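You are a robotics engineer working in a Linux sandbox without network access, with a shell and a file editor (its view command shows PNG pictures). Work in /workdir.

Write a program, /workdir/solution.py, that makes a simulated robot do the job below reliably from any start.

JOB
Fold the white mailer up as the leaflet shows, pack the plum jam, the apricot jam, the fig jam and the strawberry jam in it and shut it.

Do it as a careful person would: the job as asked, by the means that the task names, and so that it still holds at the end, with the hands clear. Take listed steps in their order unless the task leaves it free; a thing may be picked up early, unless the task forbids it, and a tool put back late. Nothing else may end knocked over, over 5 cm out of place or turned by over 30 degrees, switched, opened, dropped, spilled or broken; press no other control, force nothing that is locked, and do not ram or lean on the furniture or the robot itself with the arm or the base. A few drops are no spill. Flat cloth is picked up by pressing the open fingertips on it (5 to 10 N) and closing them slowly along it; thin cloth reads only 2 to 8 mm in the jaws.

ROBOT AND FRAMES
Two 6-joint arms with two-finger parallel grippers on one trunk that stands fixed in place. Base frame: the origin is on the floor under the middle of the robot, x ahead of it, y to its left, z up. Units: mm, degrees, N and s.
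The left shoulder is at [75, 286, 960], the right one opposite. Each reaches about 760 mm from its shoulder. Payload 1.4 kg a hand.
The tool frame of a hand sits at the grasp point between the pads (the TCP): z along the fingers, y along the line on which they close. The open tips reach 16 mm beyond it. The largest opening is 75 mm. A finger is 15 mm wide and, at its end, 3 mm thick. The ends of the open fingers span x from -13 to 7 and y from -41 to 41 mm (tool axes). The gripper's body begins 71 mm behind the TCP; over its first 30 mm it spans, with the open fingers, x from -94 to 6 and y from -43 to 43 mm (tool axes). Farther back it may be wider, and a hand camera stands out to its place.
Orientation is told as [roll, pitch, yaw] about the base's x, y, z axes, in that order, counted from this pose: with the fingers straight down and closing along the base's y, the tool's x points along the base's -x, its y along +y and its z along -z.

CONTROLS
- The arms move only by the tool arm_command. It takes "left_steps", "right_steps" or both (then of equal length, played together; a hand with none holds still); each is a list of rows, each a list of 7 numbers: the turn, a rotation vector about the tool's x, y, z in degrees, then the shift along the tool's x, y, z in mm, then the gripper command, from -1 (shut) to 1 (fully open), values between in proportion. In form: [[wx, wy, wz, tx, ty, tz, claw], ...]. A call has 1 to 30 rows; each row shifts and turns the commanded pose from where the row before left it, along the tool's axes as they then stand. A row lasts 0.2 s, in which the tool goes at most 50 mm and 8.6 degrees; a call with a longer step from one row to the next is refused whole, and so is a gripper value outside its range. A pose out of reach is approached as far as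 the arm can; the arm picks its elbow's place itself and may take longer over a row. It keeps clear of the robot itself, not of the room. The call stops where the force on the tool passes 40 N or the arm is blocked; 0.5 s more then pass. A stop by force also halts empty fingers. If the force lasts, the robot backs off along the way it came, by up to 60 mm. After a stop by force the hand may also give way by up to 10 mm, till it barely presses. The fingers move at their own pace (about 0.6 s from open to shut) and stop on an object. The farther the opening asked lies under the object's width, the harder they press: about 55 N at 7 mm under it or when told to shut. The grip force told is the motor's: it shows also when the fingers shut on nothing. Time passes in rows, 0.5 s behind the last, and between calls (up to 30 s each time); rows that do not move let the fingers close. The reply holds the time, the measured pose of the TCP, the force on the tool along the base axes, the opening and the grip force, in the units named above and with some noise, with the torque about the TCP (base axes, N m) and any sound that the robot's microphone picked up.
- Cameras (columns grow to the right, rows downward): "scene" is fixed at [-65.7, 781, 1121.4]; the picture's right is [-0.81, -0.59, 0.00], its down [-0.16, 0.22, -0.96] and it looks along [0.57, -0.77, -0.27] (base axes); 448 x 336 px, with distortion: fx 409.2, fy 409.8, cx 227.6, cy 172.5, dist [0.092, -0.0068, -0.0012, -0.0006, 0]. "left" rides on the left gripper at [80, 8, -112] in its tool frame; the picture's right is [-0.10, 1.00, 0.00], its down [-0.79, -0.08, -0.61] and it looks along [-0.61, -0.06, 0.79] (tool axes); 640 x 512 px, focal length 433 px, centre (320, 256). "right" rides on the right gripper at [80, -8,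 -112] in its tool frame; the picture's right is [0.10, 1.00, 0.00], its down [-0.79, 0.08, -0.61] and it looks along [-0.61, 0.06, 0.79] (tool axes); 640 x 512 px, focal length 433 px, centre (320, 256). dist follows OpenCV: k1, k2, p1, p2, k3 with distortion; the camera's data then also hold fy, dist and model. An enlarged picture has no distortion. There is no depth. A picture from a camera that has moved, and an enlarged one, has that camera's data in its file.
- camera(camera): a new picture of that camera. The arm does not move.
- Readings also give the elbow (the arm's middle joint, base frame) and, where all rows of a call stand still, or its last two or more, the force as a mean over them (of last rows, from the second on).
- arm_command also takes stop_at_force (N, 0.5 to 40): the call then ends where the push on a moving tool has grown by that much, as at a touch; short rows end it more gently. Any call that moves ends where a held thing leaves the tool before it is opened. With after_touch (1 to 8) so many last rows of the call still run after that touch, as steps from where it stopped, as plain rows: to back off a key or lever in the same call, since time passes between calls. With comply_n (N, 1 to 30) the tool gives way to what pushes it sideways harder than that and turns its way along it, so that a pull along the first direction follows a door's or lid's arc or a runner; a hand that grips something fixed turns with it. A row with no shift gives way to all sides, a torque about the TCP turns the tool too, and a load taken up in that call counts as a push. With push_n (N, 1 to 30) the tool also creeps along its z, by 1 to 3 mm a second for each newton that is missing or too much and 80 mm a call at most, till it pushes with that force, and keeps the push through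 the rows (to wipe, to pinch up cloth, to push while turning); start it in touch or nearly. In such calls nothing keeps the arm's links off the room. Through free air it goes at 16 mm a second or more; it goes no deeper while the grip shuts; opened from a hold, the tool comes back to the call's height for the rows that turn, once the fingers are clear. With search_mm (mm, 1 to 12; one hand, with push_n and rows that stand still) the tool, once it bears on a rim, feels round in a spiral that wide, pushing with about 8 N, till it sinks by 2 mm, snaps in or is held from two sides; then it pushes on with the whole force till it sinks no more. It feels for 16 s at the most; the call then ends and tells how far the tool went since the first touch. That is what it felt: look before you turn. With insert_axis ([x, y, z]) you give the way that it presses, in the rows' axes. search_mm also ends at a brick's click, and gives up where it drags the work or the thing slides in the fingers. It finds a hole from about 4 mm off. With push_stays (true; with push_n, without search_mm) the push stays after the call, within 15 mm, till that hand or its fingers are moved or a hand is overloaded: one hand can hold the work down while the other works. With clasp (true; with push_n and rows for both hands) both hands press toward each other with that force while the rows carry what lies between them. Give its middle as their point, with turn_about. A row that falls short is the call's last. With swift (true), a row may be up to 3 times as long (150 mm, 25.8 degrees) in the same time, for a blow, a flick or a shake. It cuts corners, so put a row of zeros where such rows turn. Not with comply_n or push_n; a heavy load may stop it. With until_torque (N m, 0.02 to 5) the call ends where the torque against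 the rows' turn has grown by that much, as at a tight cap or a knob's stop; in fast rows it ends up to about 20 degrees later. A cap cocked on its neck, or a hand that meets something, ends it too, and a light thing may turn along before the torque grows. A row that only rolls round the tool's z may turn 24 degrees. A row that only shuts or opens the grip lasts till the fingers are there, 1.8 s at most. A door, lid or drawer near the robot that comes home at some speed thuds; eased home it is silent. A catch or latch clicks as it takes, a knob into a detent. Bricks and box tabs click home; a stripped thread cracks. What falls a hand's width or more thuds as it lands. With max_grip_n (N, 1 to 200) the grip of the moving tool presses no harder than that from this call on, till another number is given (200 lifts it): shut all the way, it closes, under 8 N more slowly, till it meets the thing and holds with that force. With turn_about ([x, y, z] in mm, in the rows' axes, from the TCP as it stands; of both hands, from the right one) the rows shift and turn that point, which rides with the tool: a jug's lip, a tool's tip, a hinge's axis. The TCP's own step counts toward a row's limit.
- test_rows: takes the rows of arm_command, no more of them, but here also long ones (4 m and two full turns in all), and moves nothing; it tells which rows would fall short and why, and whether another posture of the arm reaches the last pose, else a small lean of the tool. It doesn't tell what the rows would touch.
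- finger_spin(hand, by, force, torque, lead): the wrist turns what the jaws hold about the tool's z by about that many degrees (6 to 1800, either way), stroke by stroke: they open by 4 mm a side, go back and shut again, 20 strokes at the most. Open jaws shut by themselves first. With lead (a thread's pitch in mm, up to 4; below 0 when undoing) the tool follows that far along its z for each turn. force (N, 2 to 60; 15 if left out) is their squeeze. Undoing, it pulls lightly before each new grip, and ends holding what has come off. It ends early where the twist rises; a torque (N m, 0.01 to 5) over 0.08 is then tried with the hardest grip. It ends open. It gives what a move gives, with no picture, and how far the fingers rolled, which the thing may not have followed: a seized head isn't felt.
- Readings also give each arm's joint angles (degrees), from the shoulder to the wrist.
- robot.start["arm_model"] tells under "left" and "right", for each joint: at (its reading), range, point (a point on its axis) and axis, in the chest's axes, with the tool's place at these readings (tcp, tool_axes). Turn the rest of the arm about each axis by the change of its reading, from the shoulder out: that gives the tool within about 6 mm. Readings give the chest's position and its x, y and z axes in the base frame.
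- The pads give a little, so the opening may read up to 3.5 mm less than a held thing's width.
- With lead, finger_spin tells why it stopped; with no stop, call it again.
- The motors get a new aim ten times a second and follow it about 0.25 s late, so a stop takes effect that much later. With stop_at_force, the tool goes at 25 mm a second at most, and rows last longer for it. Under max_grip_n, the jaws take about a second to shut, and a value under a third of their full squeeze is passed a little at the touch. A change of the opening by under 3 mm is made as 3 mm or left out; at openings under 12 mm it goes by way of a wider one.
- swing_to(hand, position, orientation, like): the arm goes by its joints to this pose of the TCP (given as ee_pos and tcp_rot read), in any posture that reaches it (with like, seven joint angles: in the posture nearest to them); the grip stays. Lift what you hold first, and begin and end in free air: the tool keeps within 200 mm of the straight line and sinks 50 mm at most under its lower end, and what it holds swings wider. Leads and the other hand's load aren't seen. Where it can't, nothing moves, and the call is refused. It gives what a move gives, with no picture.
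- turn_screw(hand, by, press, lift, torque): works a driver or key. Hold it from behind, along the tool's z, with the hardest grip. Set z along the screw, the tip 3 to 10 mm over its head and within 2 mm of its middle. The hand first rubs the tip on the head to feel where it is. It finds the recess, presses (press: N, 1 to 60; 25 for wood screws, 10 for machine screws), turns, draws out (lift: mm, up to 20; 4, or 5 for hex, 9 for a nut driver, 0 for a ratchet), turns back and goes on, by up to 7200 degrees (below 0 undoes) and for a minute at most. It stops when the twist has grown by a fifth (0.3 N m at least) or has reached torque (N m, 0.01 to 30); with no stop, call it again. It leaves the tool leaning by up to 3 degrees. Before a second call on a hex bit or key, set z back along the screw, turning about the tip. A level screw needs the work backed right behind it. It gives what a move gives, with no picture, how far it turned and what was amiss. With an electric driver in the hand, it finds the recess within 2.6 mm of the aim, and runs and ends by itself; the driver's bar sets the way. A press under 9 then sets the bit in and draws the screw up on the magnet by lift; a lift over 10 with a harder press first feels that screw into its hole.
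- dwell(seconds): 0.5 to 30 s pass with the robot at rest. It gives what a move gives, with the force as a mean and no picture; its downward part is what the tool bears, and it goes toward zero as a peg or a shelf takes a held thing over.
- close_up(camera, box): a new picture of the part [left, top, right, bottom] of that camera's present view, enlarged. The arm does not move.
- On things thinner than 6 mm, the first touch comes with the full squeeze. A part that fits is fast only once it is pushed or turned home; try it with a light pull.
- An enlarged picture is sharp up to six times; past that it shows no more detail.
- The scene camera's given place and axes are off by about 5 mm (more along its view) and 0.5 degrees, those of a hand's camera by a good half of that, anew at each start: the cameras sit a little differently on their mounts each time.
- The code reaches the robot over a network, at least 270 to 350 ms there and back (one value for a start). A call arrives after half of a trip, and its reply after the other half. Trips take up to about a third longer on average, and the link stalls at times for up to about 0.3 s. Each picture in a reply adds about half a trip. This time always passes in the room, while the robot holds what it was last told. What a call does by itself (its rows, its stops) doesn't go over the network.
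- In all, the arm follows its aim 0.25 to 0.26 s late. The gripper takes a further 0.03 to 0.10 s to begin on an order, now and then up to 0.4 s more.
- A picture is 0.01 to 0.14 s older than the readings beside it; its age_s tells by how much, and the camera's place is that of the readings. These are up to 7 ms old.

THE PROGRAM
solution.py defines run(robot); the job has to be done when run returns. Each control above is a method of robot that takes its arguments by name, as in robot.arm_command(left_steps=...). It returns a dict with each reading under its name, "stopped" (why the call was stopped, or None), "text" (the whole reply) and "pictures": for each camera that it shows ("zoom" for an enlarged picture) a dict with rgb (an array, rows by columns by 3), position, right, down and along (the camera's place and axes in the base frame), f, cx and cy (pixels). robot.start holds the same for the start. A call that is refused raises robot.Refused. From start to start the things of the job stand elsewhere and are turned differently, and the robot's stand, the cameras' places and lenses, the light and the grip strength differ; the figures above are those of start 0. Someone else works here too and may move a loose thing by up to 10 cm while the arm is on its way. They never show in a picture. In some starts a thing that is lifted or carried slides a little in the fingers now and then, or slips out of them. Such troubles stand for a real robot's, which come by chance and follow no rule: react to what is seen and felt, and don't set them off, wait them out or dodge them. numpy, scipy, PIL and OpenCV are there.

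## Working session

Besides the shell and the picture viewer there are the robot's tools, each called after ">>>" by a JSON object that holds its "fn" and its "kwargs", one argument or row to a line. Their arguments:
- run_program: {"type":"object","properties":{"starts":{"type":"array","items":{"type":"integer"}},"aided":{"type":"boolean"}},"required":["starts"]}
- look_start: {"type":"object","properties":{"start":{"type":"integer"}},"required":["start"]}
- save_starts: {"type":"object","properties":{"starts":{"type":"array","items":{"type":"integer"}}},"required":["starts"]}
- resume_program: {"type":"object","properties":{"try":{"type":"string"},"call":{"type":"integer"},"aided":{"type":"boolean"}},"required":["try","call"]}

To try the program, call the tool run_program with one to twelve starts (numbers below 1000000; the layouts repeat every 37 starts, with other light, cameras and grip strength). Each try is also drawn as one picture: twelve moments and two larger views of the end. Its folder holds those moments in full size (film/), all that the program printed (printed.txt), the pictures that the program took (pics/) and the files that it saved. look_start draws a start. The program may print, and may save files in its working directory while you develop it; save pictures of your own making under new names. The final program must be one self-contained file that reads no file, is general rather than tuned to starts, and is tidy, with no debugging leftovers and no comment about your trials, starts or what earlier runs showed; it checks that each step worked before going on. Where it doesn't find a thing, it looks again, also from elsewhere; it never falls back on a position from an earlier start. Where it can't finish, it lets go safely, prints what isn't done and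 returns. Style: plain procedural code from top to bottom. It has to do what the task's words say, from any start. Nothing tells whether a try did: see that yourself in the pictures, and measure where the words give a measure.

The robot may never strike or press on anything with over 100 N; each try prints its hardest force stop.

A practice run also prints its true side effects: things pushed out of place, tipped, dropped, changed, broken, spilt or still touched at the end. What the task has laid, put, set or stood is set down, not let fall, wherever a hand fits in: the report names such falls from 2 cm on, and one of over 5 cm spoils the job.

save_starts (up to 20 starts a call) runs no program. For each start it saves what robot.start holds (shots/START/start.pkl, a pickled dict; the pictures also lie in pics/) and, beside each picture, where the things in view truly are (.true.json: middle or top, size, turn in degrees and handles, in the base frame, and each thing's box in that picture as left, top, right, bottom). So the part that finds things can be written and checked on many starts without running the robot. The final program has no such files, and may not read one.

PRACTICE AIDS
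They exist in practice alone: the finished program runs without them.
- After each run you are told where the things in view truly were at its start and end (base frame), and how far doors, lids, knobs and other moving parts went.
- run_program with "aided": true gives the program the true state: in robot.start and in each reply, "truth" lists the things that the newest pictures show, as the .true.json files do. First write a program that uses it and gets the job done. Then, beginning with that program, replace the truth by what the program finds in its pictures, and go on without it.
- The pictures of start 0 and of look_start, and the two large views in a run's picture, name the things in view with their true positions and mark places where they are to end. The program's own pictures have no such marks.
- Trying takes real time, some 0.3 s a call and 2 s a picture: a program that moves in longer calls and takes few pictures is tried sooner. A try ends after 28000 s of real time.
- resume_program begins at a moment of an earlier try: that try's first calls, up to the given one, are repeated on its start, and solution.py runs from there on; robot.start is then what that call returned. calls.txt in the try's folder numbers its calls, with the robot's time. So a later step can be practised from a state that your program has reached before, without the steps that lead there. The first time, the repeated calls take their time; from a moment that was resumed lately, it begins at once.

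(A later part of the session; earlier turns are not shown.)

```bash
cd /workdir; ls; ls dev runs | head -80; cat dev/base.py dev/kin.py dev/x.py
```

```text
__pycache__
dev
pics
runs
shots
solution.py
start0
summ.py
dev:
base.py
cal1.py
cal2.py
cal3.py
card.py
e1.py
e2.py
e3.py
e4.py
e5.py
e6.py
kin.py
kinfit.py
last.sh
mk.sh
mont.py
rect.py
vis0.py
x.py

runs:
002_start1
003_start1
005_start1
006_start1
007_start1
008_start1
009_start1
010_start1
011_start1
012_start35
013_start23
013_start35
import numpy as np, cv2, pickle, time
from scipy.spatial.transform import Rotation as Rot
R0 = np.diag([-1.0, 1.0, -1.0])
def rv(v): return Rot.from_rotvec(np.radians(v)).as_matrix()
def logr(R): return np.degrees(Rot.from_matrix(R).as_rotvec())
def rpy(a): return Rot.from_euler('xyz', a, degrees=True).as_matrix() @ R0
def to_rpy(R): return Rot.from_matrix(R @ R0).as_euler('xyz', degrees=True)
def unit(v):
    v = np.asarray(v, float); return v / np.linalg.norm(v)
def frame(z, x):
    z = unit(z); x = np.asarray(x, float); x = unit(x - z * (x @ z))
    return np.column_stack([x, np.cross(z, x), z])
class S: pass
G = S()
def init(robot):
    G.r = robot; G.last = robot.start; G.n = 0
    G.cmd = {h: meas(h) for h in ('left', 'right')}
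    G.grip = {h: np.clip(robot.start[h + '_finger_gap'] / 37.5 - 1, -1, 1) for h in ('left', 'right')}
    G.log = []
def meas(h):
    return np.array(G.last[h + '_ee_pos'], float), rpy(G.last[h + '_tcp_rot'])
def note(r, tag=''):
    G.n += 1
    if 'left_ee_pos' in r: G.last = r
    G.log.append((tag, {k: v for k, v in r.items() if k != 'pictures'}, {h: G.cmd[h] for h in G.cmd}))
    return r
def show(tag, hs=('left', 'right')):
    r = G.last
    for h in hs:
        p, R = meas(h)
        print(G.n, tag, h[0], 'pos', p, 'err', np.round(p - G.cmd[h][0], 1), 'rerr', np.round(logr(R @ G.cmd[h][1].T), 1), 'F', r[h + '_contact_force'], 'gap', r[h + '_finger_gap'], 'q', r[h + '_joint angles'], r['stopped'] or '')
def rows_for(h, poses):
    p, R = G.cmd[h]; out = []
    for q, Q, g in poses:
        out.append([*map(float, logr(R.T @ Q)), *map(float, R.T @ (q - p)), float(g)])
        p, R = q, Q
    return out
def interp(h, way, step, ang):
    p, R = G.cmd[h]; g0 = G.grip[h]; out = []
    for w in way:
        q = np.array(w[0], float) if w[0] is not None else p; Q = w[1] if w[1] is not None else R; g = w[2] if len(w) > 2 else g0
        d = logr(R.T @ Q); n = max(1, int(np.ceil(max(np.linalg.norm(q - p) / step, np.linalg.norm(d) / ang))))
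        for i in range(1, n + 1): out.append((p + (q - p) * i / n, R @ rv(d * i / n), g))
        p, R, g0 = q, Q, g
    return out
def go(left=None, right=None, step=30, ang=7, tag='', **kw):
    P = {h: interp(h, w, step, ang) for h, w in (('left', left), ('right', right)) if w}
    n = max(len(v) for v in P.values())
    for v in P.values(): v += [v[-1]] * (n - len(v))
    for i in range(0, n, 30):
        a = {h + '_steps': rows_for(h, v[i:i + 30]) for h, v in P.items()}
        r = G.r.arm_command(**a, **kw)
        for h, v in P.items():
            e = v[i:i + 30][-1]; G.cmd[h] = (e[0], e[1]); G.grip[h] = e[2]
        note(r, tag)
        if r['stopped']: break
    show(tag, list(P))
    return r
def pic(cam, name=None, box=None):
    r = G.r.camera(camera=cam) if box is None else G.r.close_up(camera=cam, box=box)
    note(r, 'pic')
    p = r['pictures'][cam if box is None else 'zoom']
    if name: pickle.dump((p, {k: v for k, v in r.items() if k != 'pictures'}, {k: v for k, v in G.last.items() if k != 'pictures'}), open(name + '.pkl', 'wb'))
    return p
def angles(r=None):
    r = r or G.last
    return {t['name'].replace('white mailer ', ''): t['now'] for t in r.get('truth', []) if 'now' in t}
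SIDE = {'left': 1.0, 'right': -1.0}
QLO = np.array([-148, -88, 2, -88, 2, -118.0]); QHI = np.array([173, 118, 175, 88, 178, 118.0])
def ik(h, p, R):
    """Joint angles (deg) that put the TCP at p with the axes R, and the spare reach in mm."""
    s = SIDE[h]
    w = np.asarray(p, float) - 166.3 * R[:, 2] - 44.0 * R[:, 0] - np.array([60, 300 * s, 960])
    az = np.arctan2(w[1], w[0]); e = np.array([np.cos(az), np.sin(az), 0]); n = np.array([-e[1], e[0], 0])
    z = R[:, 2]
    pitch = np.arctan2(-z[2], z @ e); swing = np.arcsin(np.clip(z @ n, -1, 1))
    up = np.array([*(e[:2] * np.sin(pitch)), np.cos(pitch)])
    roll = np.arctan2(np.cross(-up, R[:, 0]) @ z, -up @ R[:, 0])
    r = w @ e - 20 - 74 * np.cos(pitch); t = w[2] + 74 * np.sin(pitch)
    d = np.hypot(r, t); a, b = 264.0, 252.24
    dd = min(d, a + b - 1e-6)
    q2 = np.arctan2(r, t) - np.arccos(np.clip((a * a + dd * dd - b * b) / (2 * a * dd), -1, 1))
    q3 = np.pi - np.arccos(np.clip((a * a + b * b - dd * dd) / (2 * a * b), -1, 1)) + np.arctan2(60, 245)
    q = np.degrees([-s * az, q2, q3, pitch - (q2 + q3 - np.pi / 2), np.pi / 2 + s * swing, -s * roll])
    return q, a + b - d
def margin(h, p, R):
    q, spare = ik(h, p, R)
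    return min(np.min(q - QLO), np.min(QHI - q), spare)
def fk(h, q):
    s = SIDE[h]; q = np.asarray(q, float)
    A = rv([0, 0, -s * q[0]]); p = np.array([60, 300 * s, 960.0]) + A @ [20, 0, 0]; pts = [p]
    A = A @ rv([0, q[1], 0]); p = p + A @ [0, 0, 264]; pts.append(p)
    A = A @ rv([0, q[2] - 90, 0]); p = p + A @ [245, 0, 60]; pts.append(p)
    A = A @ rv([0, q[3], 0]); p = p + A @ [74, 0, 0]; pts.append(p)
    A = A @ rv([0, 0, s * (q[4] - 90)]) @ rv([-s * q[5], 0, 0])
    R = A @ np.array([[0, 0, 1], [0, 1, 0], [-1, 0, 0.0]])
    return p + R @ [44, 0, 166.3], R, pts
def jac(h, q):
    """6x6 Jacobian of the TCP (mm and rad per rad)."""
    s = SIDE[h]; p, R, pts = fk(h, q)
    A = rv([0, 0, -s * q[0]]); n = A[:, 1]
    up = (A @ rv([0, q[1] + q[2] + q[3] - 90, 0]))[:, 2]
    ax = [np.array([0, 0, -s]), n, n, n, s * up, -s * R[:, 2]]
    at = [np.array([60, 300 * s, 0]), pts[0], pts[1], pts[2], pts[3], pts[3]]
    return np.array([[*np.cross(a, p - o), *a] for a, o in zip(ax, at)]).T
np.set_printoptions(precision=1,suppress=True,linewidth=200)
LOG=open('log.txt','w')
def say(*a): print(*a,file=LOG,flush=True)
def mailer(r=None):
    for t in (r or G.last).get('truth',[]):
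        if t['name']=='white mailer': return t
def brief(h,tag='',keys=None):
    p,R=meas(h); a=angles(); m=mailer()
    a=' '.join(''.join(w[0] for w in k.split())+'=%d'%round(v) for k,v in a.items() if abs(v)>0.5)
    say(G.n,tag,h[0],p,'e',p-G.cmd[h][0],'F',np.array(G.last[h+'_contact_force']),a,m and (m['centre'],m['yaw'],m['tilt']),G.last['stopped'] or '', [l for l in G.last['text'].split('\n') if 'sound' in l or 'heard' in l] or '')
    pickle.dump(G.log,open('log.pkl','wb'))
def show(tag,hs): 
    for h in hs: brief(h,tag)
def mv(h,*way,**kw):
    for w in way:
        p=G.cmd[h][0] if w[0] is None else w[0]; R=G.cmd[h][1] if w[1] is None else w[1]
        m=margin(h,p,R)
        if m<2: say('MARGIN',h,p,ik(h,p,R)); raise RuntimeError
    return go(**{h:list(way)},**kw)
def resume(tr,n):
    L=pickle.load(open(f'/workdir/runs/{tr}/log.pkl','rb'))
    G.log=L[:n]; G.n=n; G.cmd=dict(L[n-1][2])
    G.last=[l[1] for l in G.log if 'left_ee_pos' in l[1]][-1]
    G.grip={h: np.clip(G.last[h + '_finger_gap'] / 37.5 - 1, -1, 1) for h in ('left', 'right')}
def setbox():
    m=mailer(); G.c=np.array([*m['centre'][:2],770.]); G.A=rv([0,0,m['yaw']+90])
def W(p): return G.c+G.A@np.asarray(p,float)
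def tp(p,R,g=-1,f=0):
    """pose in the mailer frame -> TCP pose with the tip (f=0 middle, +-1 a finger's inner edge) at p"""
    R=G.A@R
    return W(p)-R@[0,f*37.5*(g+1)/2,16],R,g
def tilt(az,t,yaw):
    """tool turned by yaw, then leaned by t so that the fingers point toward azimuth az"""
    a=np.radians(az); return rv(np.array([np.sin(a),-np.cos(a),0])*t)@rpy([0,0,yaw])
_go=go
def go(*a,**k):
    r=_go(*a,**k)
    for l in r['text'].split('\n'):
        if not l.startswith(('left_','right_','chest','clock')) and 'joints allow' not in l: say('   !!',l)
    if 'out of reach' in r['text']: raise RuntimeError
    return r
```

```bash
cd /workdir; cat dev/card.py dev/vis0.py dev/cal3.py; cat dev/mk.sh dev/last.sh dev/mont.py
```

```text
# The mailer's die line in mm: u runs from the front wall to the lid, v to the left, from the floor's middle.
def mirrored(pts, su=1, sv=1):
    return [(su * u, sv * v) for u, v in pts]
def both_sides(half):
    return half + mirrored(half[::-1], sv=-1)
def die_line():
    """name: (parent, a point on its crease, the direction in which it lies from there, outline)"""
    notch = [(-120.0 + 10.5 * np.cos(a), 10.5 * np.sin(a)) for a in np.radians([15, 45, 70, 90])]
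    corner = [(266.0 + 22 * np.sin(a), 49.5 + 22 * np.cos(a)) for a in np.radians([0, 22, 45, 68, 90])]
    P = {'floor': (None, (0, 0), (0, 0), both_sides([(-57.5, 88.2), (57.5, 88.2)])),
         'front': ('floor', (-57.5, 0), (-1, 0), both_sides(notch + [(-120.0, 84.8), (-57.5, 84.8)])),
         'back': ('floor', (57.5, 0), (1, 0), both_sides([(57.5, 84.8), (120.5, 84.8)])),
         'lid': ('back', (120.5, 0), (1, 0), both_sides([(120.5, 76.7), (232.3, 76.7)])),
         'tuck': ('lid', (232.3, 0), (1, 0), both_sides([(232.3, 71.5)] + corner))}
    ear = [(59.0, 84.8), (59.0, 132.0), (63.0, 136.0), (100.0, 136.0), (114.0, 113.0), (117.0, 84.8)]
    wing = [(122.0, 76.7), (123.5, 89.0), (131.0, 102.0), (145.0, 115.0), (169.0, 128.5), (203.0, 128.5), (222.0, 76.7)]
    for n, s in (('L', 1), ('R', -1)):
        P['outer' + n] = ('floor', (0, 88.2 * s), (0, s), mirrored([(-57, 88.2), (-57, 151.3), (57, 151.3), (57, 88.2)], sv=s))
        P['top' + n] = ('outer' + n, (0, 151.3 * s), (0, s), mirrored([(-53.8, 151.3), (-53.5, 158.0), (53.5, 158.0), (53.8, 151.3)], sv=s))
        P['inner' + n] = ('top' + n, (0, 158.0 * s), (0, s), mirrored([(-53.5, 158.0), (-50.5, 216.0), (50.5, 216.0), (53.5, 158.0)], sv=s))
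        P['fear' + n] = ('front', (0, 84.8 * s), (0, s), mirrored(ear, -1, s))
        P['bear' + n] = ('back', (0, 84.8 * s), (0, s), mirrored(ear, 1, s))
        P['wing' + n] = ('lid', (0, 76.7 * s), (0, s), mirrored(wing, 1, s))
    return P
PANELS = die_line()
SLOTS = [[(su * u, sv * v) for u, v in ((18, 79.5), (18, 83.5), (41, 83.5), (41, 79.5))] for su in (1, -1) for sv in (1, -1)]
HALF = 1.4
def panel_frames(folds):
    """name: (R, t), which take a point (u, v, height over the card's mid-plane) to the box frame."""
    out = {}
    for name, (parent, at, way, _) in PANELS.items():
        if parent is None:
            out[name] = (np.eye(3), np.array([0, 0, HALF])); continue
        R, t = out[parent]
        Q = rv(np.array([way[1], -way[0], 0.0]) * folds.get(name, 0.0)); a = np.array([*at, 0.0])
        out[name] = (R @ Q, t + R @ (a - Q @ a))
    return out
def inside(poly, p):
    return cv2.pointPolygonTest(np.float32(poly), (float(p[0]), float(p[1])), False) >= 0
def cut_edges(step=4.0):
    """Points along the cut edges, with their outward normals, by panel."""
    out = {}
    for name, (_, _, _, poly) in PANELS.items():
        pts = []
        for ring, sign in [(poly, 1)] + ([(s, -1) for s in SLOTS] if name == 'floor' else []):
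            for a, b in zip(np.array(ring, float), np.roll(np.array(ring, float), -1, 0)):
                L = np.linalg.norm(b - a)
                if L < 5: continue
                n = np.array([b[1] - a[1], a[0] - b[0]]) / L
                if inside(ring, (a + b) / 2 + 0.3 * n) == (sign > 0): n = -n
                k = max(1, int(L / step))
                for i in range(k):
                    p = a + (b - a) * (i + 0.5) / k
                    if sign < 0 or not any(inside(o[3], p + 3.0 * n) for m, o in PANELS.items() if m != name):
                        pts.append([*p, *n])
        out[name] = np.array(pts).reshape(-1, 4)
    return out
EDGES = cut_edges()
from scipy.optimize import least_squares
def proj(p, P):
    d = np.asarray(P, float) - p['position']; z = np.maximum(d @ p['along'], 1.0)
    x = d @ p['right'] / z; y = d @ p['down'] / z
    if 'dist' in p:
        k1, k2, p1, p2, k3 = p['dist']; r2 = np.minimum(x * x + y * y, 1.5); k = 1 + r2 * (k1 + r2 * (k2 + r2 * k3))
        x, y = x * k + 2 * p1 * x * y + p2 * (r2 + 2 * x * x), y * k + p1 * (r2 + 2 * y * y) + 2 * p2 * x * y
    return np.stack([p['cx'] - 0.5 + p['f'] * x, p['cy'] - 0.5 + p.get('fy', p['f']) * y], -1)
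def sample(img, uv):
    uv = np.float32(uv); s = uv.shape[:-1]
    o = cv2.remap(img, uv.reshape(s[0], -1, 2), None, cv2.INTER_LINEAR, borderMode=cv2.BORDER_REPLICATE)
    return o.reshape(*s, *img.shape[2:])
def features(p):
    L = np.log(cv2.GaussianBlur(p['rgb'].astype(np.float32), (0, 0), 0.7) + 12)
    return np.dstack([L.mean(2), L[..., 0] - L[..., 2]]).astype(np.float32)
def fit_flat(p, c, A, reaches=(25, 12, 6, 4, 3), verbose=False):
    """6-dof pose of the flat blank in the camera's frame as read"""
    F = features(p); H, Wd = F.shape[:2]
    E = np.vstack(list(EDGES.values())); P = np.c_[E[:, :2], np.full(len(E), 2 * HALF)]; N = np.c_[E[:, 2:], np.zeros(len(E))]
    x = np.zeros(6)
    def world(x, P): return c + x[:3] + P @ (rv(x[3:]) @ A).T
    for reach in reaches:
        uv = proj(p, world(x, P)); T = proj(p, world(x, P + np.cross(N, [0, 0, 1]))) - uv
        n = np.c_[T[:, 1], -T[:, 0]]; n /= np.linalg.norm(n, axis=1)[:, None] + 1e-9
        n *= np.sign(np.sum(n * (proj(p, world(x, P + N)) - uv), 1))[:, None]
        s = np.arange(-reach - 2, reach + 2.01, 0.5)
        prof = sample(F, uv[:, None] + s[None, :, None] * n[:, None])
        d = prof[:, 4:] - prof[:, :-4]; ss = s[2:-2]
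        score = 2.0 * d[..., 1] + np.abs(d[..., 0]) * 0.5
        dark = np.minimum(prof[:, :-4, 0], 9) < np.log(75)
        score[dark] = 0
        k = np.argmax(score, 1); i = np.arange(len(k)); kk = np.clip(k, 1, len(ss) - 2)
        a, b, cc = score[i, kk - 1], score[i, kk], score[i, kk + 1]
        off = ss[kk] + 0.5 * np.clip(0.5 * (a - cc) / np.minimum(a - 2 * b + cc, -1e-6), -1, 1)
        ok = (b > 0.15) & (uv[:, 0] > 3) & (uv[:, 0] < Wd - 4) & (uv[:, 1] > 3) & (uv[:, 1] < H - 4) & (prof[..., 0].min(1) > np.log(35))
        tgt = uv + off[:, None] * n
        def res(x): return np.r_[np.sum((proj(p, world(x, P[ok])) - tgt[ok]) * n[ok], 1), x[:3] / 30, x[3:] / 5]
        x = least_squares(res, x, loss='cauchy', f_scale=max(0.7, reach / 5)).x
    r = res(x)[:-6]
    return c + x[:3], rv(x[3:]) @ A, dict(n=ok.sum(), inl=(np.abs(r) < 1.5).sum(), rms=np.median(np.abs(r)), uv=proj(p, world(x, P)), ok=ok, r=r, P=P, N=N, tgt=tgt, nn=n)
__name__='x'
exec(open('dev/cal2.py').read())
def match(F,p,Pw,Nw,reach):
    H,Wd=F.shape[:2]
    uv=proj(p,Pw); T=proj(p,Pw+np.cross(Nw,[0,0,1]))-uv
    n=np.c_[T[:,1],-T[:,0]]; n/=np.linalg.norm(n,axis=1)[:,None]+1e-9
    n*=np.sign(np.sum(n*(proj(p,Pw+Nw)-uv),1))[:,None]
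    s=np.arange(-reach-3,reach+3.01,0.5)
    prof=sample(F,uv[:,None]+s[None,:,None]*n[:,None])
    vis=(uv[:,0]>3)&(uv[:,0]<Wd-4)&(uv[:,1]>3)&(uv[:,1]<H-4)&((Pw-p['position'])@p['along']>30)
    ins=prof[vis,:3].reshape(-1,2); ins=ins[ins[:,0]>np.percentile(ins[:,0],50)]
    L0,c0=np.median(ins,0)
    card=np.exp(-((prof[...,1]-c0)/0.25)**2-(np.maximum(0,L0-prof[...,0])/0.5)**2)
    score=card[:,:-4]-card[:,4:]; ss=s[2:-2]
    k=np.argmax(score,1); i=np.arange(len(k)); kk=np.clip(k,1,len(ss)-2)
    a,b,cc=score[i,kk-1],score[i,kk],score[i,kk+1]
    off=ss[kk]+0.5*np.clip(0.5*(a-cc)/np.minimum(a-2*b+cc,-1e-6),-1,1)
    out=sample(F,(uv+(off[:,None]+7)*n)[:,None])[:,0]
    ok=(b>0.25)&vis&(out[:,1]>c0+0.2)&(out[:,0]>L0-1.5)
    return ok,(uv+off[:,None]*n)[ok],n[ok]
def gn(fun,x,x0,sig,scale,noise,it=3):
    for _ in range(it):
        r=fun(x); Jm=np.column_stack([(fun(x+np.eye(len(x))[i]*1e-3)-r)/1e-3 for i in range(len(x))])
        w=1/(1+(r/scale)**2)/noise**2
        Hs=Jm.T@(Jm*w[:,None])+np.diag(1/sig**2)
        x=x-np.linalg.solve(Hs,Jm.T@(w*r)+(x-x0)/sig**2)
    return x,np.linalg.inv(Hs),Jm,w,r
OUT={}
for run in ['013_start35','013_start23']:
   LG=pickle.load(open(f'runs/{run}/log.pkl','rb'))
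   for h in ('left','right'):
    L=[]
    for k in range(26):
        p,r,last=pickle.load(open(f'runs/{run}/c_{h}_{k}.pkl','rb'))
        m=[t for t in r['truth'] if t['name']=='white mailer'][0]
        c=np.array([*m['centre'][:2],770.]);A=rv([0,0,m['yaw']+90])
        s=SIDE[h]
        Rc=np.array([[-0.0977*s,0.9952,0],[-0.7873,-0.0773*s,-0.6117],[-0.6088,-0.0598*s,0.7911]])
        U,_,Vt=np.linalg.svd(np.array([p['right'],p['down'],p['along']]).T@Rc); R=U@Vt
        t=p['position']-R@[80,8*s,-111.5]
        q=ik(h,t,R)[0]
        L.append(dict(p=p,q=q,fk=fk(h,q),F=features(p),g=grav(h,q),gap=last[h+'_finger_gap'],dt=R.T@(t-last[h+'_ee_pos'])))
    print('dt',np.mean([o['dt'] for o in L],0),np.std([o['dt'] for o in L],0))
    for k,o in enumerate(L): o['dir']=np.sign(o['q']-L[k-1]['q'])
    Pw=c+P@A.T; Nw=N@A.T
    def dq(x,o): return x[:6]+o['g']*np.r_[0,x[12:16],0]+np.tanh(o['g']/0.1)*np.r_[0,0,0,x[16:18],0]+x[18:24]*o['dir']
    x=np.zeros(24); sig=np.r_[[2]*6,[2]*3,[.3]*3,[.2,.2,1,1],[.5,.5],[.3]*6]
    for reach in (40,25,15,10,8,8):
        for o in L: o['m']=match(o['F'],cam(h,o,dq(x,o),x[6:12]),Pw,Nw,reach)
        def r1(o,d,mo): ok,t,n=o['m']; return np.sum((proj(cam(h,o,d,mo),Pw[ok])-t)*n,1)
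        def res(x): return np.concatenate([r1(o,dq(x,o),x[6:12]) for o in L])
        x=gn(res,x,0*x,sig,reach/3,8,2)[0]
    print(run,h,'off',x[:6],'mount',x[6:12],'flex',x[12:18],'dir',x[18:],np.median(np.abs(res(x))))
    D=[]
    for o in L:
        d=np.zeros(6)
        for reach in (8,4):
            o['m']=match(o['F'],cam(h,o,dq(x,o)+d,x[6:12]),Pw,Nw,reach)
            d=gn(lambda d:r1(o,dq(x,o)+d,x[6:12]),d,0*d,np.ones(6)*.3,2,2.0)[0]
        o['d']=d; o['r']=r1(o,dq(x,o)+d,x[6:12]); o['cam']=cam(h,o,dq(x,o)+d,x[6:12])
        D.append(np.r_[d,fk(h,o['q']+dq(x,o)+d)[0]-fk(h,o['q']+dq(x,o))[0],np.median(np.abs(o['r']))])
        del o['F']; o['cam'].pop('rgb'); o['p']={k:v for k,v in o['p'].items() if k!='rgb'}
    print(' std',np.std(D,0),np.mean(D,0)[-1]); OUT[run,h]=(x,L,c,A)
pickle.dump(OUT,open('/tmp/cal2.pkl','wb'))
# per-segment residual in mm
import collections
seg=collections.defaultdict(list); names=np.concatenate([[n]*len(v) for n,v in EDGES.items()])
for (run,h),(x,L,c,A) in OUT.items():
  for o in L:
    ok,t,n=o['m']; Pw=c+P[ok]@A.T; Nw=N[ok]@A.T
    sc=np.sum((proj(o['cam'],Pw+Nw)-proj(o['cam'],Pw))*n,1)
    for nm,nn,pp,v in zip(names[ok],N[ok],P[ok],-o['r']/sc):
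        sv=np.sign(pp[1]); seg[nm.rstrip('LR'),round(nn[0],2),round(nn[1]*sv,2)].append(v)
print([(k[0],float(k[1]),float(k[2]),round(float(np.median(v)),1),len(v)) for k,v in sorted(seg.items())])
#!/bin/bash
cd /workdir; cat "$@" > solution.py; python3 -m py_compile solution.py
#!/bin/bash
cd /workdir; R=$(ls -d runs/* | tail -1); echo $R; cat $R/log.txt; tail -5 $R/printed.txt; F=$(ls $R/pics/*.png | grep -v /000_); [ -n "$F" ] && python3 dev/mont.py ${1:-3} ${2:-520} $F
import sys,glob
from PIL import Image, ImageDraw
def mont(fs,out,cols=3,w=None):
    ims=[Image.open(f).convert('RGB') for f in fs]
    w=w or max(i.size[0] for i in ims)
    ims=[i.resize((w,int(i.size[1]*w/i.size[0])),Image.LANCZOS) for i in ims]
    h=max(i.size[1] for i in ims)
    W=Image.new('RGB',(w*min(cols,len(ims)),h*((len(ims)+cols-1)//cols)))
    for k,(i,f) in enumerate(zip(ims,fs)):
        ImageDraw.Draw(i).text((3,3),f.split('/')[-1],fill=(255,0,0)); W.paste(i,(w*(k%cols),h*(k//cols)))
    W.save(out)
if __name__=='__main__':
    cols=int(sys.argv[1]); w=int(sys.argv[2]); mont(sys.argv[3:],'/workdir/pics/m.png',cols,w)
```

```bash
cd /workdir; cat dev/cal2.py | head -40; cat dev/e4.py; cat dev/e3.py; cat summ.py; ls start0 start0/pics shots/0 shots/0/pics pics | head -60
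```

```text
for f in ['base','kin','card','vis0']: exec(open(f'dev/{f}.py').read())
import json,glob,sys
np.set_printoptions(precision=2,suppress=True,linewidth=200)
def grav(h,q):
    p,R,pts=fk(h,q); J=jac(h,q); tau=np.zeros(6)
    com=p+R@[-44,0,-100]
    n=J[3:,1]
    at=[None,pts[0],pts[1],pts[2],pts[3],pts[3]]
    for m,x,last in ((1.0,pts[1],1),(0.8,pts[2],2),(0.4,pts[3],3),(0.7,com,5)):
        for j in range(1,last+1): tau[j]+=J[3:,j]@np.cross(x-at[j],[0,0,-9.81*m])/1000
    return tau
E=np.vstack(list(EDGES.values())); P=np.c_[E[:,:2],np.full(len(E),2*HALF)]; N=np.c_[E[:,2:],np.zeros(len(E))]
def match(F,p,Pw,Nw,reach):
    H,Wd=F.shape[:2]
    uv=proj(p,Pw); T=proj(p,Pw+np.cross(Nw,[0,0,1]))-uv
    n=np.c_[T[:,1],-T[:,0]]; n/=np.linalg.norm(n,axis=1)[:,None]+1e-9
    n*=np.sign(np.sum(n*(proj(p,Pw+Nw)-uv),1))[:,None]
    s=np.arange(-reach-2,reach+2.01,0.5)
    prof=sample(F,uv[:,None]+s[None,:,None]*n[:,None])
    d=prof[:,4:]-prof[:,:-4]; ss=s[2:-2]
    score=2.0*d[...,1]+np.abs(d[...,0])*0.5
    score[prof[:,:-4,0]<np.log(75)]=0
    k=np.argmax(score,1); i=np.arange(len(k)); kk=np.clip(k,1,len(ss)-2)
    a,b,cc=score[i,kk-1],score[i,kk],score[i,kk+1]
    off=ss[kk]+0.5*np.clip(0.5*(a-cc)/np.minimum(a-2*b+cc,-1e-6),-1,1)
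    ok=(b>0.15)&(uv[:,0]>3)&(uv[:,0]<Wd-4)&(uv[:,1]>3)&(uv[:,1]<H-4)&(prof[...,0].min(1)>np.log(35))&((Pw-p['position'])@p['along']>30)
    return ok,(uv+off[:,None]*n)[ok],n[ok]
def cam(h,o,dq,mount):
    p0,R0_,_=o['fk']; p1,R1,_=fk(h,o['q']+dq); p=o['p']
    Q=R1@rv(mount[3:])@R0_.T
    return dict(p,position=p1+R1@(R0_.T@(p['position']-p0)+mount[:3]),right=Q@p['right'],down=Q@p['down'],along=Q@p['along'])
if __name__=='__main__':
  OUT={}
  for run in ['013_start35','013_start23']:
   for h in ('left','right'):
    L=[]
    for k in range(26):
        p,r,last=pickle.load(open(f'runs/{run}/c_{h}_{k}.pkl','rb'))
        m=[t for t in r['truth'] if t['name']=='white mailer'][0]
        c=np.array([*m['centre'][:2],770.]);A=rv([0,0,m['yaw']+90])
def run(robot):
    init(robot); setbox()
    RH=tilt(70,35,70)
    mv('left',([300,250,900],rpy([0,-12,-60]),1))
    mv('right',tp([30,-55,80],RH),tp([30,-55,12],RH))
    mv('right',tp([30,-55,-5],RH),step=4)
    R=tilt(0,12,-90)
    y=35
    mv('left',tp([-135,y,60],R,1,-1),tp([-135,y,10],R,1,-1))
    pic('left')
    mv('left',tp([-135,y,-2],R,1,-1),tp([-110,y,-2],R,1,-1),step=4)
    def P(a,r,b=0): a=np.radians(a); return tp([-57.5-r*np.cos(a)-1.5*np.sin(a)-b,y,1.5+r*np.sin(a)-1.5*np.cos(a)],R,1,-1)
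    for a in (10,20,30,45): mv('left',P(a,52),step=4)
    def rel(a):
        mv('left',P(a,52,45),step=8); pic('left'); mv('left',*[(None,None)]*15)
    rel(45)
    for a in (45,60,75,90): mv('left',P(a,52),step=4)
    rel(90)
    R=tilt(0,25,-90)
    mv('left',P(90,54,45))
    for a in (90,105,120): mv('left',P(a,52),step=4)
    rel(105)
    for a in (120,135): mv('left',P(a,52),step=4)
    rel(105)
    note(robot.dwell(seconds=20)); brief('left')
def run(robot):
    init(robot); resume('008_start1',2)
    RR=rpy([12,0,0])
    tip=RR@[0,-37.5,16]
    mv('right',([315,-125,830]-tip,RR,1),([315,-115,780]-tip,RR))
    pic('right','r0')
    mv('right',([315,-115,769]-tip,RR),step=4)
    mv('right',([315,-98,769]-tip,RR),step=4)
    for y,z in [(-96,769.5),(-95,771),(-94,773),(-93,776),(-92,779),(-91,782),(-90,786),(-88,790)]: mv('right',([315,y,z]-tip,RR),step=5)
    pic('right','r2')
    mv('right',([315,-80,790]-tip,RR),step=5)
    pic('right','r3')
import json,glob,pickle,numpy as np
for s in sorted(int(x.split('/')[-1]) for x in glob.glob('shots/*')):
    T={}
    for c in ['scene','left','right']:
        for t in json.load(open(f'shots/{s}/pics/000_{c}.true.json'))['things']: T[t['name']]=t
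    d=pickle.load(open(f'shots/{s}/start.pkl','rb'))
    m=T.get('white mailer')
    lid=T.get('white mailer lid')
    ang=None
    if m and lid: ang=round(np.degrees(np.arctan2(lid['centre'][1]-m['centre'][1],lid['centre'][0]-m['centre'][0])))
    print(s, m and (m['centre'],m['size'],m['yaw']),'liddir',ang,[ (n[:3],[int(v) for v in T[n]['centre']]) for n in T if 'jam' in n], T['fig jam']['size'] if 'fig jam' in T else None, np.round(d['pictures']['scene']['position']), d['left_ee_pos'],d['right_ee_pos'])
pics:
m.png
scenes.png
z.png

shots/0:
pics
start.pkl

shots/0/pics:
000_left.json
000_left.png
000_left.true.json
000_right.json
000_right.png
000_right.true.json
000_scene.json
000_scene.png
000_scene.true.json

start0:
pics

start0/pics:
000_left.json
000_left.png
000_right.json
000_right.png
000_scene.json
000_scene.png
```

View /workdir/start0/pics/000_scene.png

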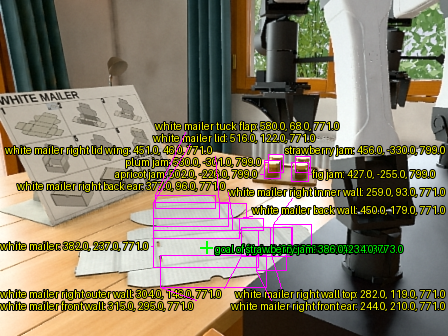

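View /workdir/start0/pics/000_left.png

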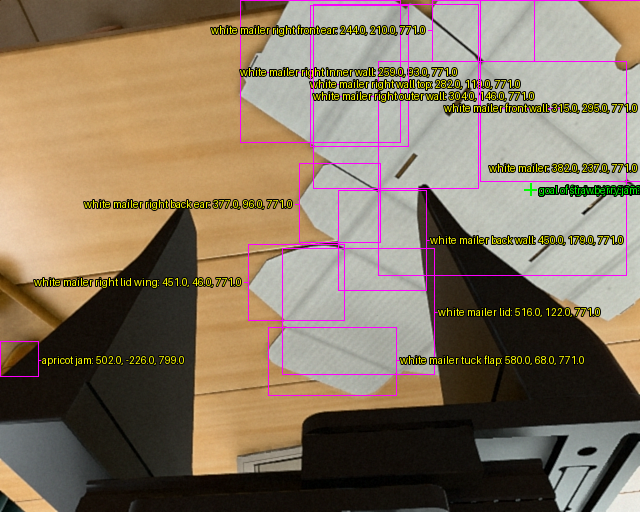

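```bash
cd /workdir; python3 - <<'E'
import json,glob,pickle,numpy as np
names=set()
for s in range(37):
    T={}
    for c in ['scene','left','right']:
        for t in json.load(open(f'shots/{s}/pics/000_{c}.true.json'))['things']: T[t['name']]=t
    names|=set(T)
    m=T['white mailer']
    J=np.array([T[n]['centre'][:2] for n in T if 'jam' in n and 'goal' not in n])
    oth=[(n,[int(v) for v in T[n]['centre']],T[n].get('yaw')) for n in T if 'mailer' not in n and 'jam' not in n]
    print(s,[int(v) for v in m['centre'][:2]],round(m['yaw']+90),'jars',len(J),J.mean(0).round() if len(J) else None,oth)
print(names)
E
```

```text
0 [382, 237] -41 jars 4 [ 479. -278.] []
1 [315, 119] 0 jars 5 [ 421. -349.] []
2 [453, 226] -4 jars 4 [ 567. -178.] []
3 [463, 234] -26 jars 5 [ 498. -185.] []
4 [437, 175] 8 jars 4 [ 587. -198.] []
5 [453, 264] 2 jars 4 [ 418. -112.] []
6 [449, 162] 23 jars 4 [ 466. -228.] []
7 [376, 319] -21 jars 4 [470. -74.] []
8 [478, 158] -1 jars 4 [ 487. -274.] []
9 [473, 316] 16 jars 4 [554. -76.] []
10 [404, 279] 8 jars 4 [ 471. -174.] []
11 [433, 265] 22 jars 4 [522. -84.] []
12 [330, 122] -12 jars 4 [ 447. -310.] []
13 [476, 174] -28 jars 5 [ 542. -196.] []
14 [347, 128] -25 jars 5 [ 443. -281.] []
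15 [438, 281] 3 jars 4 [ 435. -200.] []
16 [446, 113] 12 jars 4 [ 531. -211.] []
17 [425, 202] 8 jars 4 [ 469. -156.] []
18 [278, 58] 7 jars 5 [ 451. -285.] []
19 [395, 258] 71 jars 4 [ 461. -160.] []
20 [441, 260] -4 jars 4 [ 619. -153.] []
21 [525, 167] 141 jars 4 [ 455. -156.] []
22 [437, 205] 7 jars 4 [ 517. -187.] []
23 [383, 187] 14 jars 4 [ 507. -242.] []
24 [333, 169] -3 jars 4 [ 430. -256.] []
25 [380, 279] -13 jars 4 [ 412. -175.] []
26 [390, 75] 76 jars 5 [ 469. -298.] []
27 [434, 295] -16 jars 4 [458. -61.] []
28 [426, 229] 0 jars 4 [ 507. -190.] []
29 [410, 224] -20 jars 4 [ 531. -158.] []
30 [482, 270] 12 jars 4 [ 534. -143.] []
31 [425, 185] -10 jars 4 [ 556. -104.] []
32 [462, 110] 18 jars 4 [ 597. -226.] []
33 [457, 271] 9 jars 4 [ 478. -204.] []
34 [392, 271] 24 jars 4 [544. -98.] []
35 [388, 149] 4 jars 5 [ 499. -164.] []
36 [433, 240] -15 jars 4 [ 526. -234.] []
{'white mailer right wall top', 'apricot jam', 'white mailer inside', 'fig jam', 'white mailer right lid wing', 'plum jam', 'white mailer left outer wall', 'white mailer back wall', 'white mailer right outer wall', 'white mailer tuck flap', 'white mailer right front ear', 'white mailer left front ear', 'white mailer lid', 'white mailer left inner wall', 'white mailer left back ear', 'white mailer left wall top', 'jam tray', 'strawberry jam', 'white mailer', 'white mailer right inner wall', 'white mailer front wall', 'white mailer right back ear', 'white mailer left lid wing'}
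```

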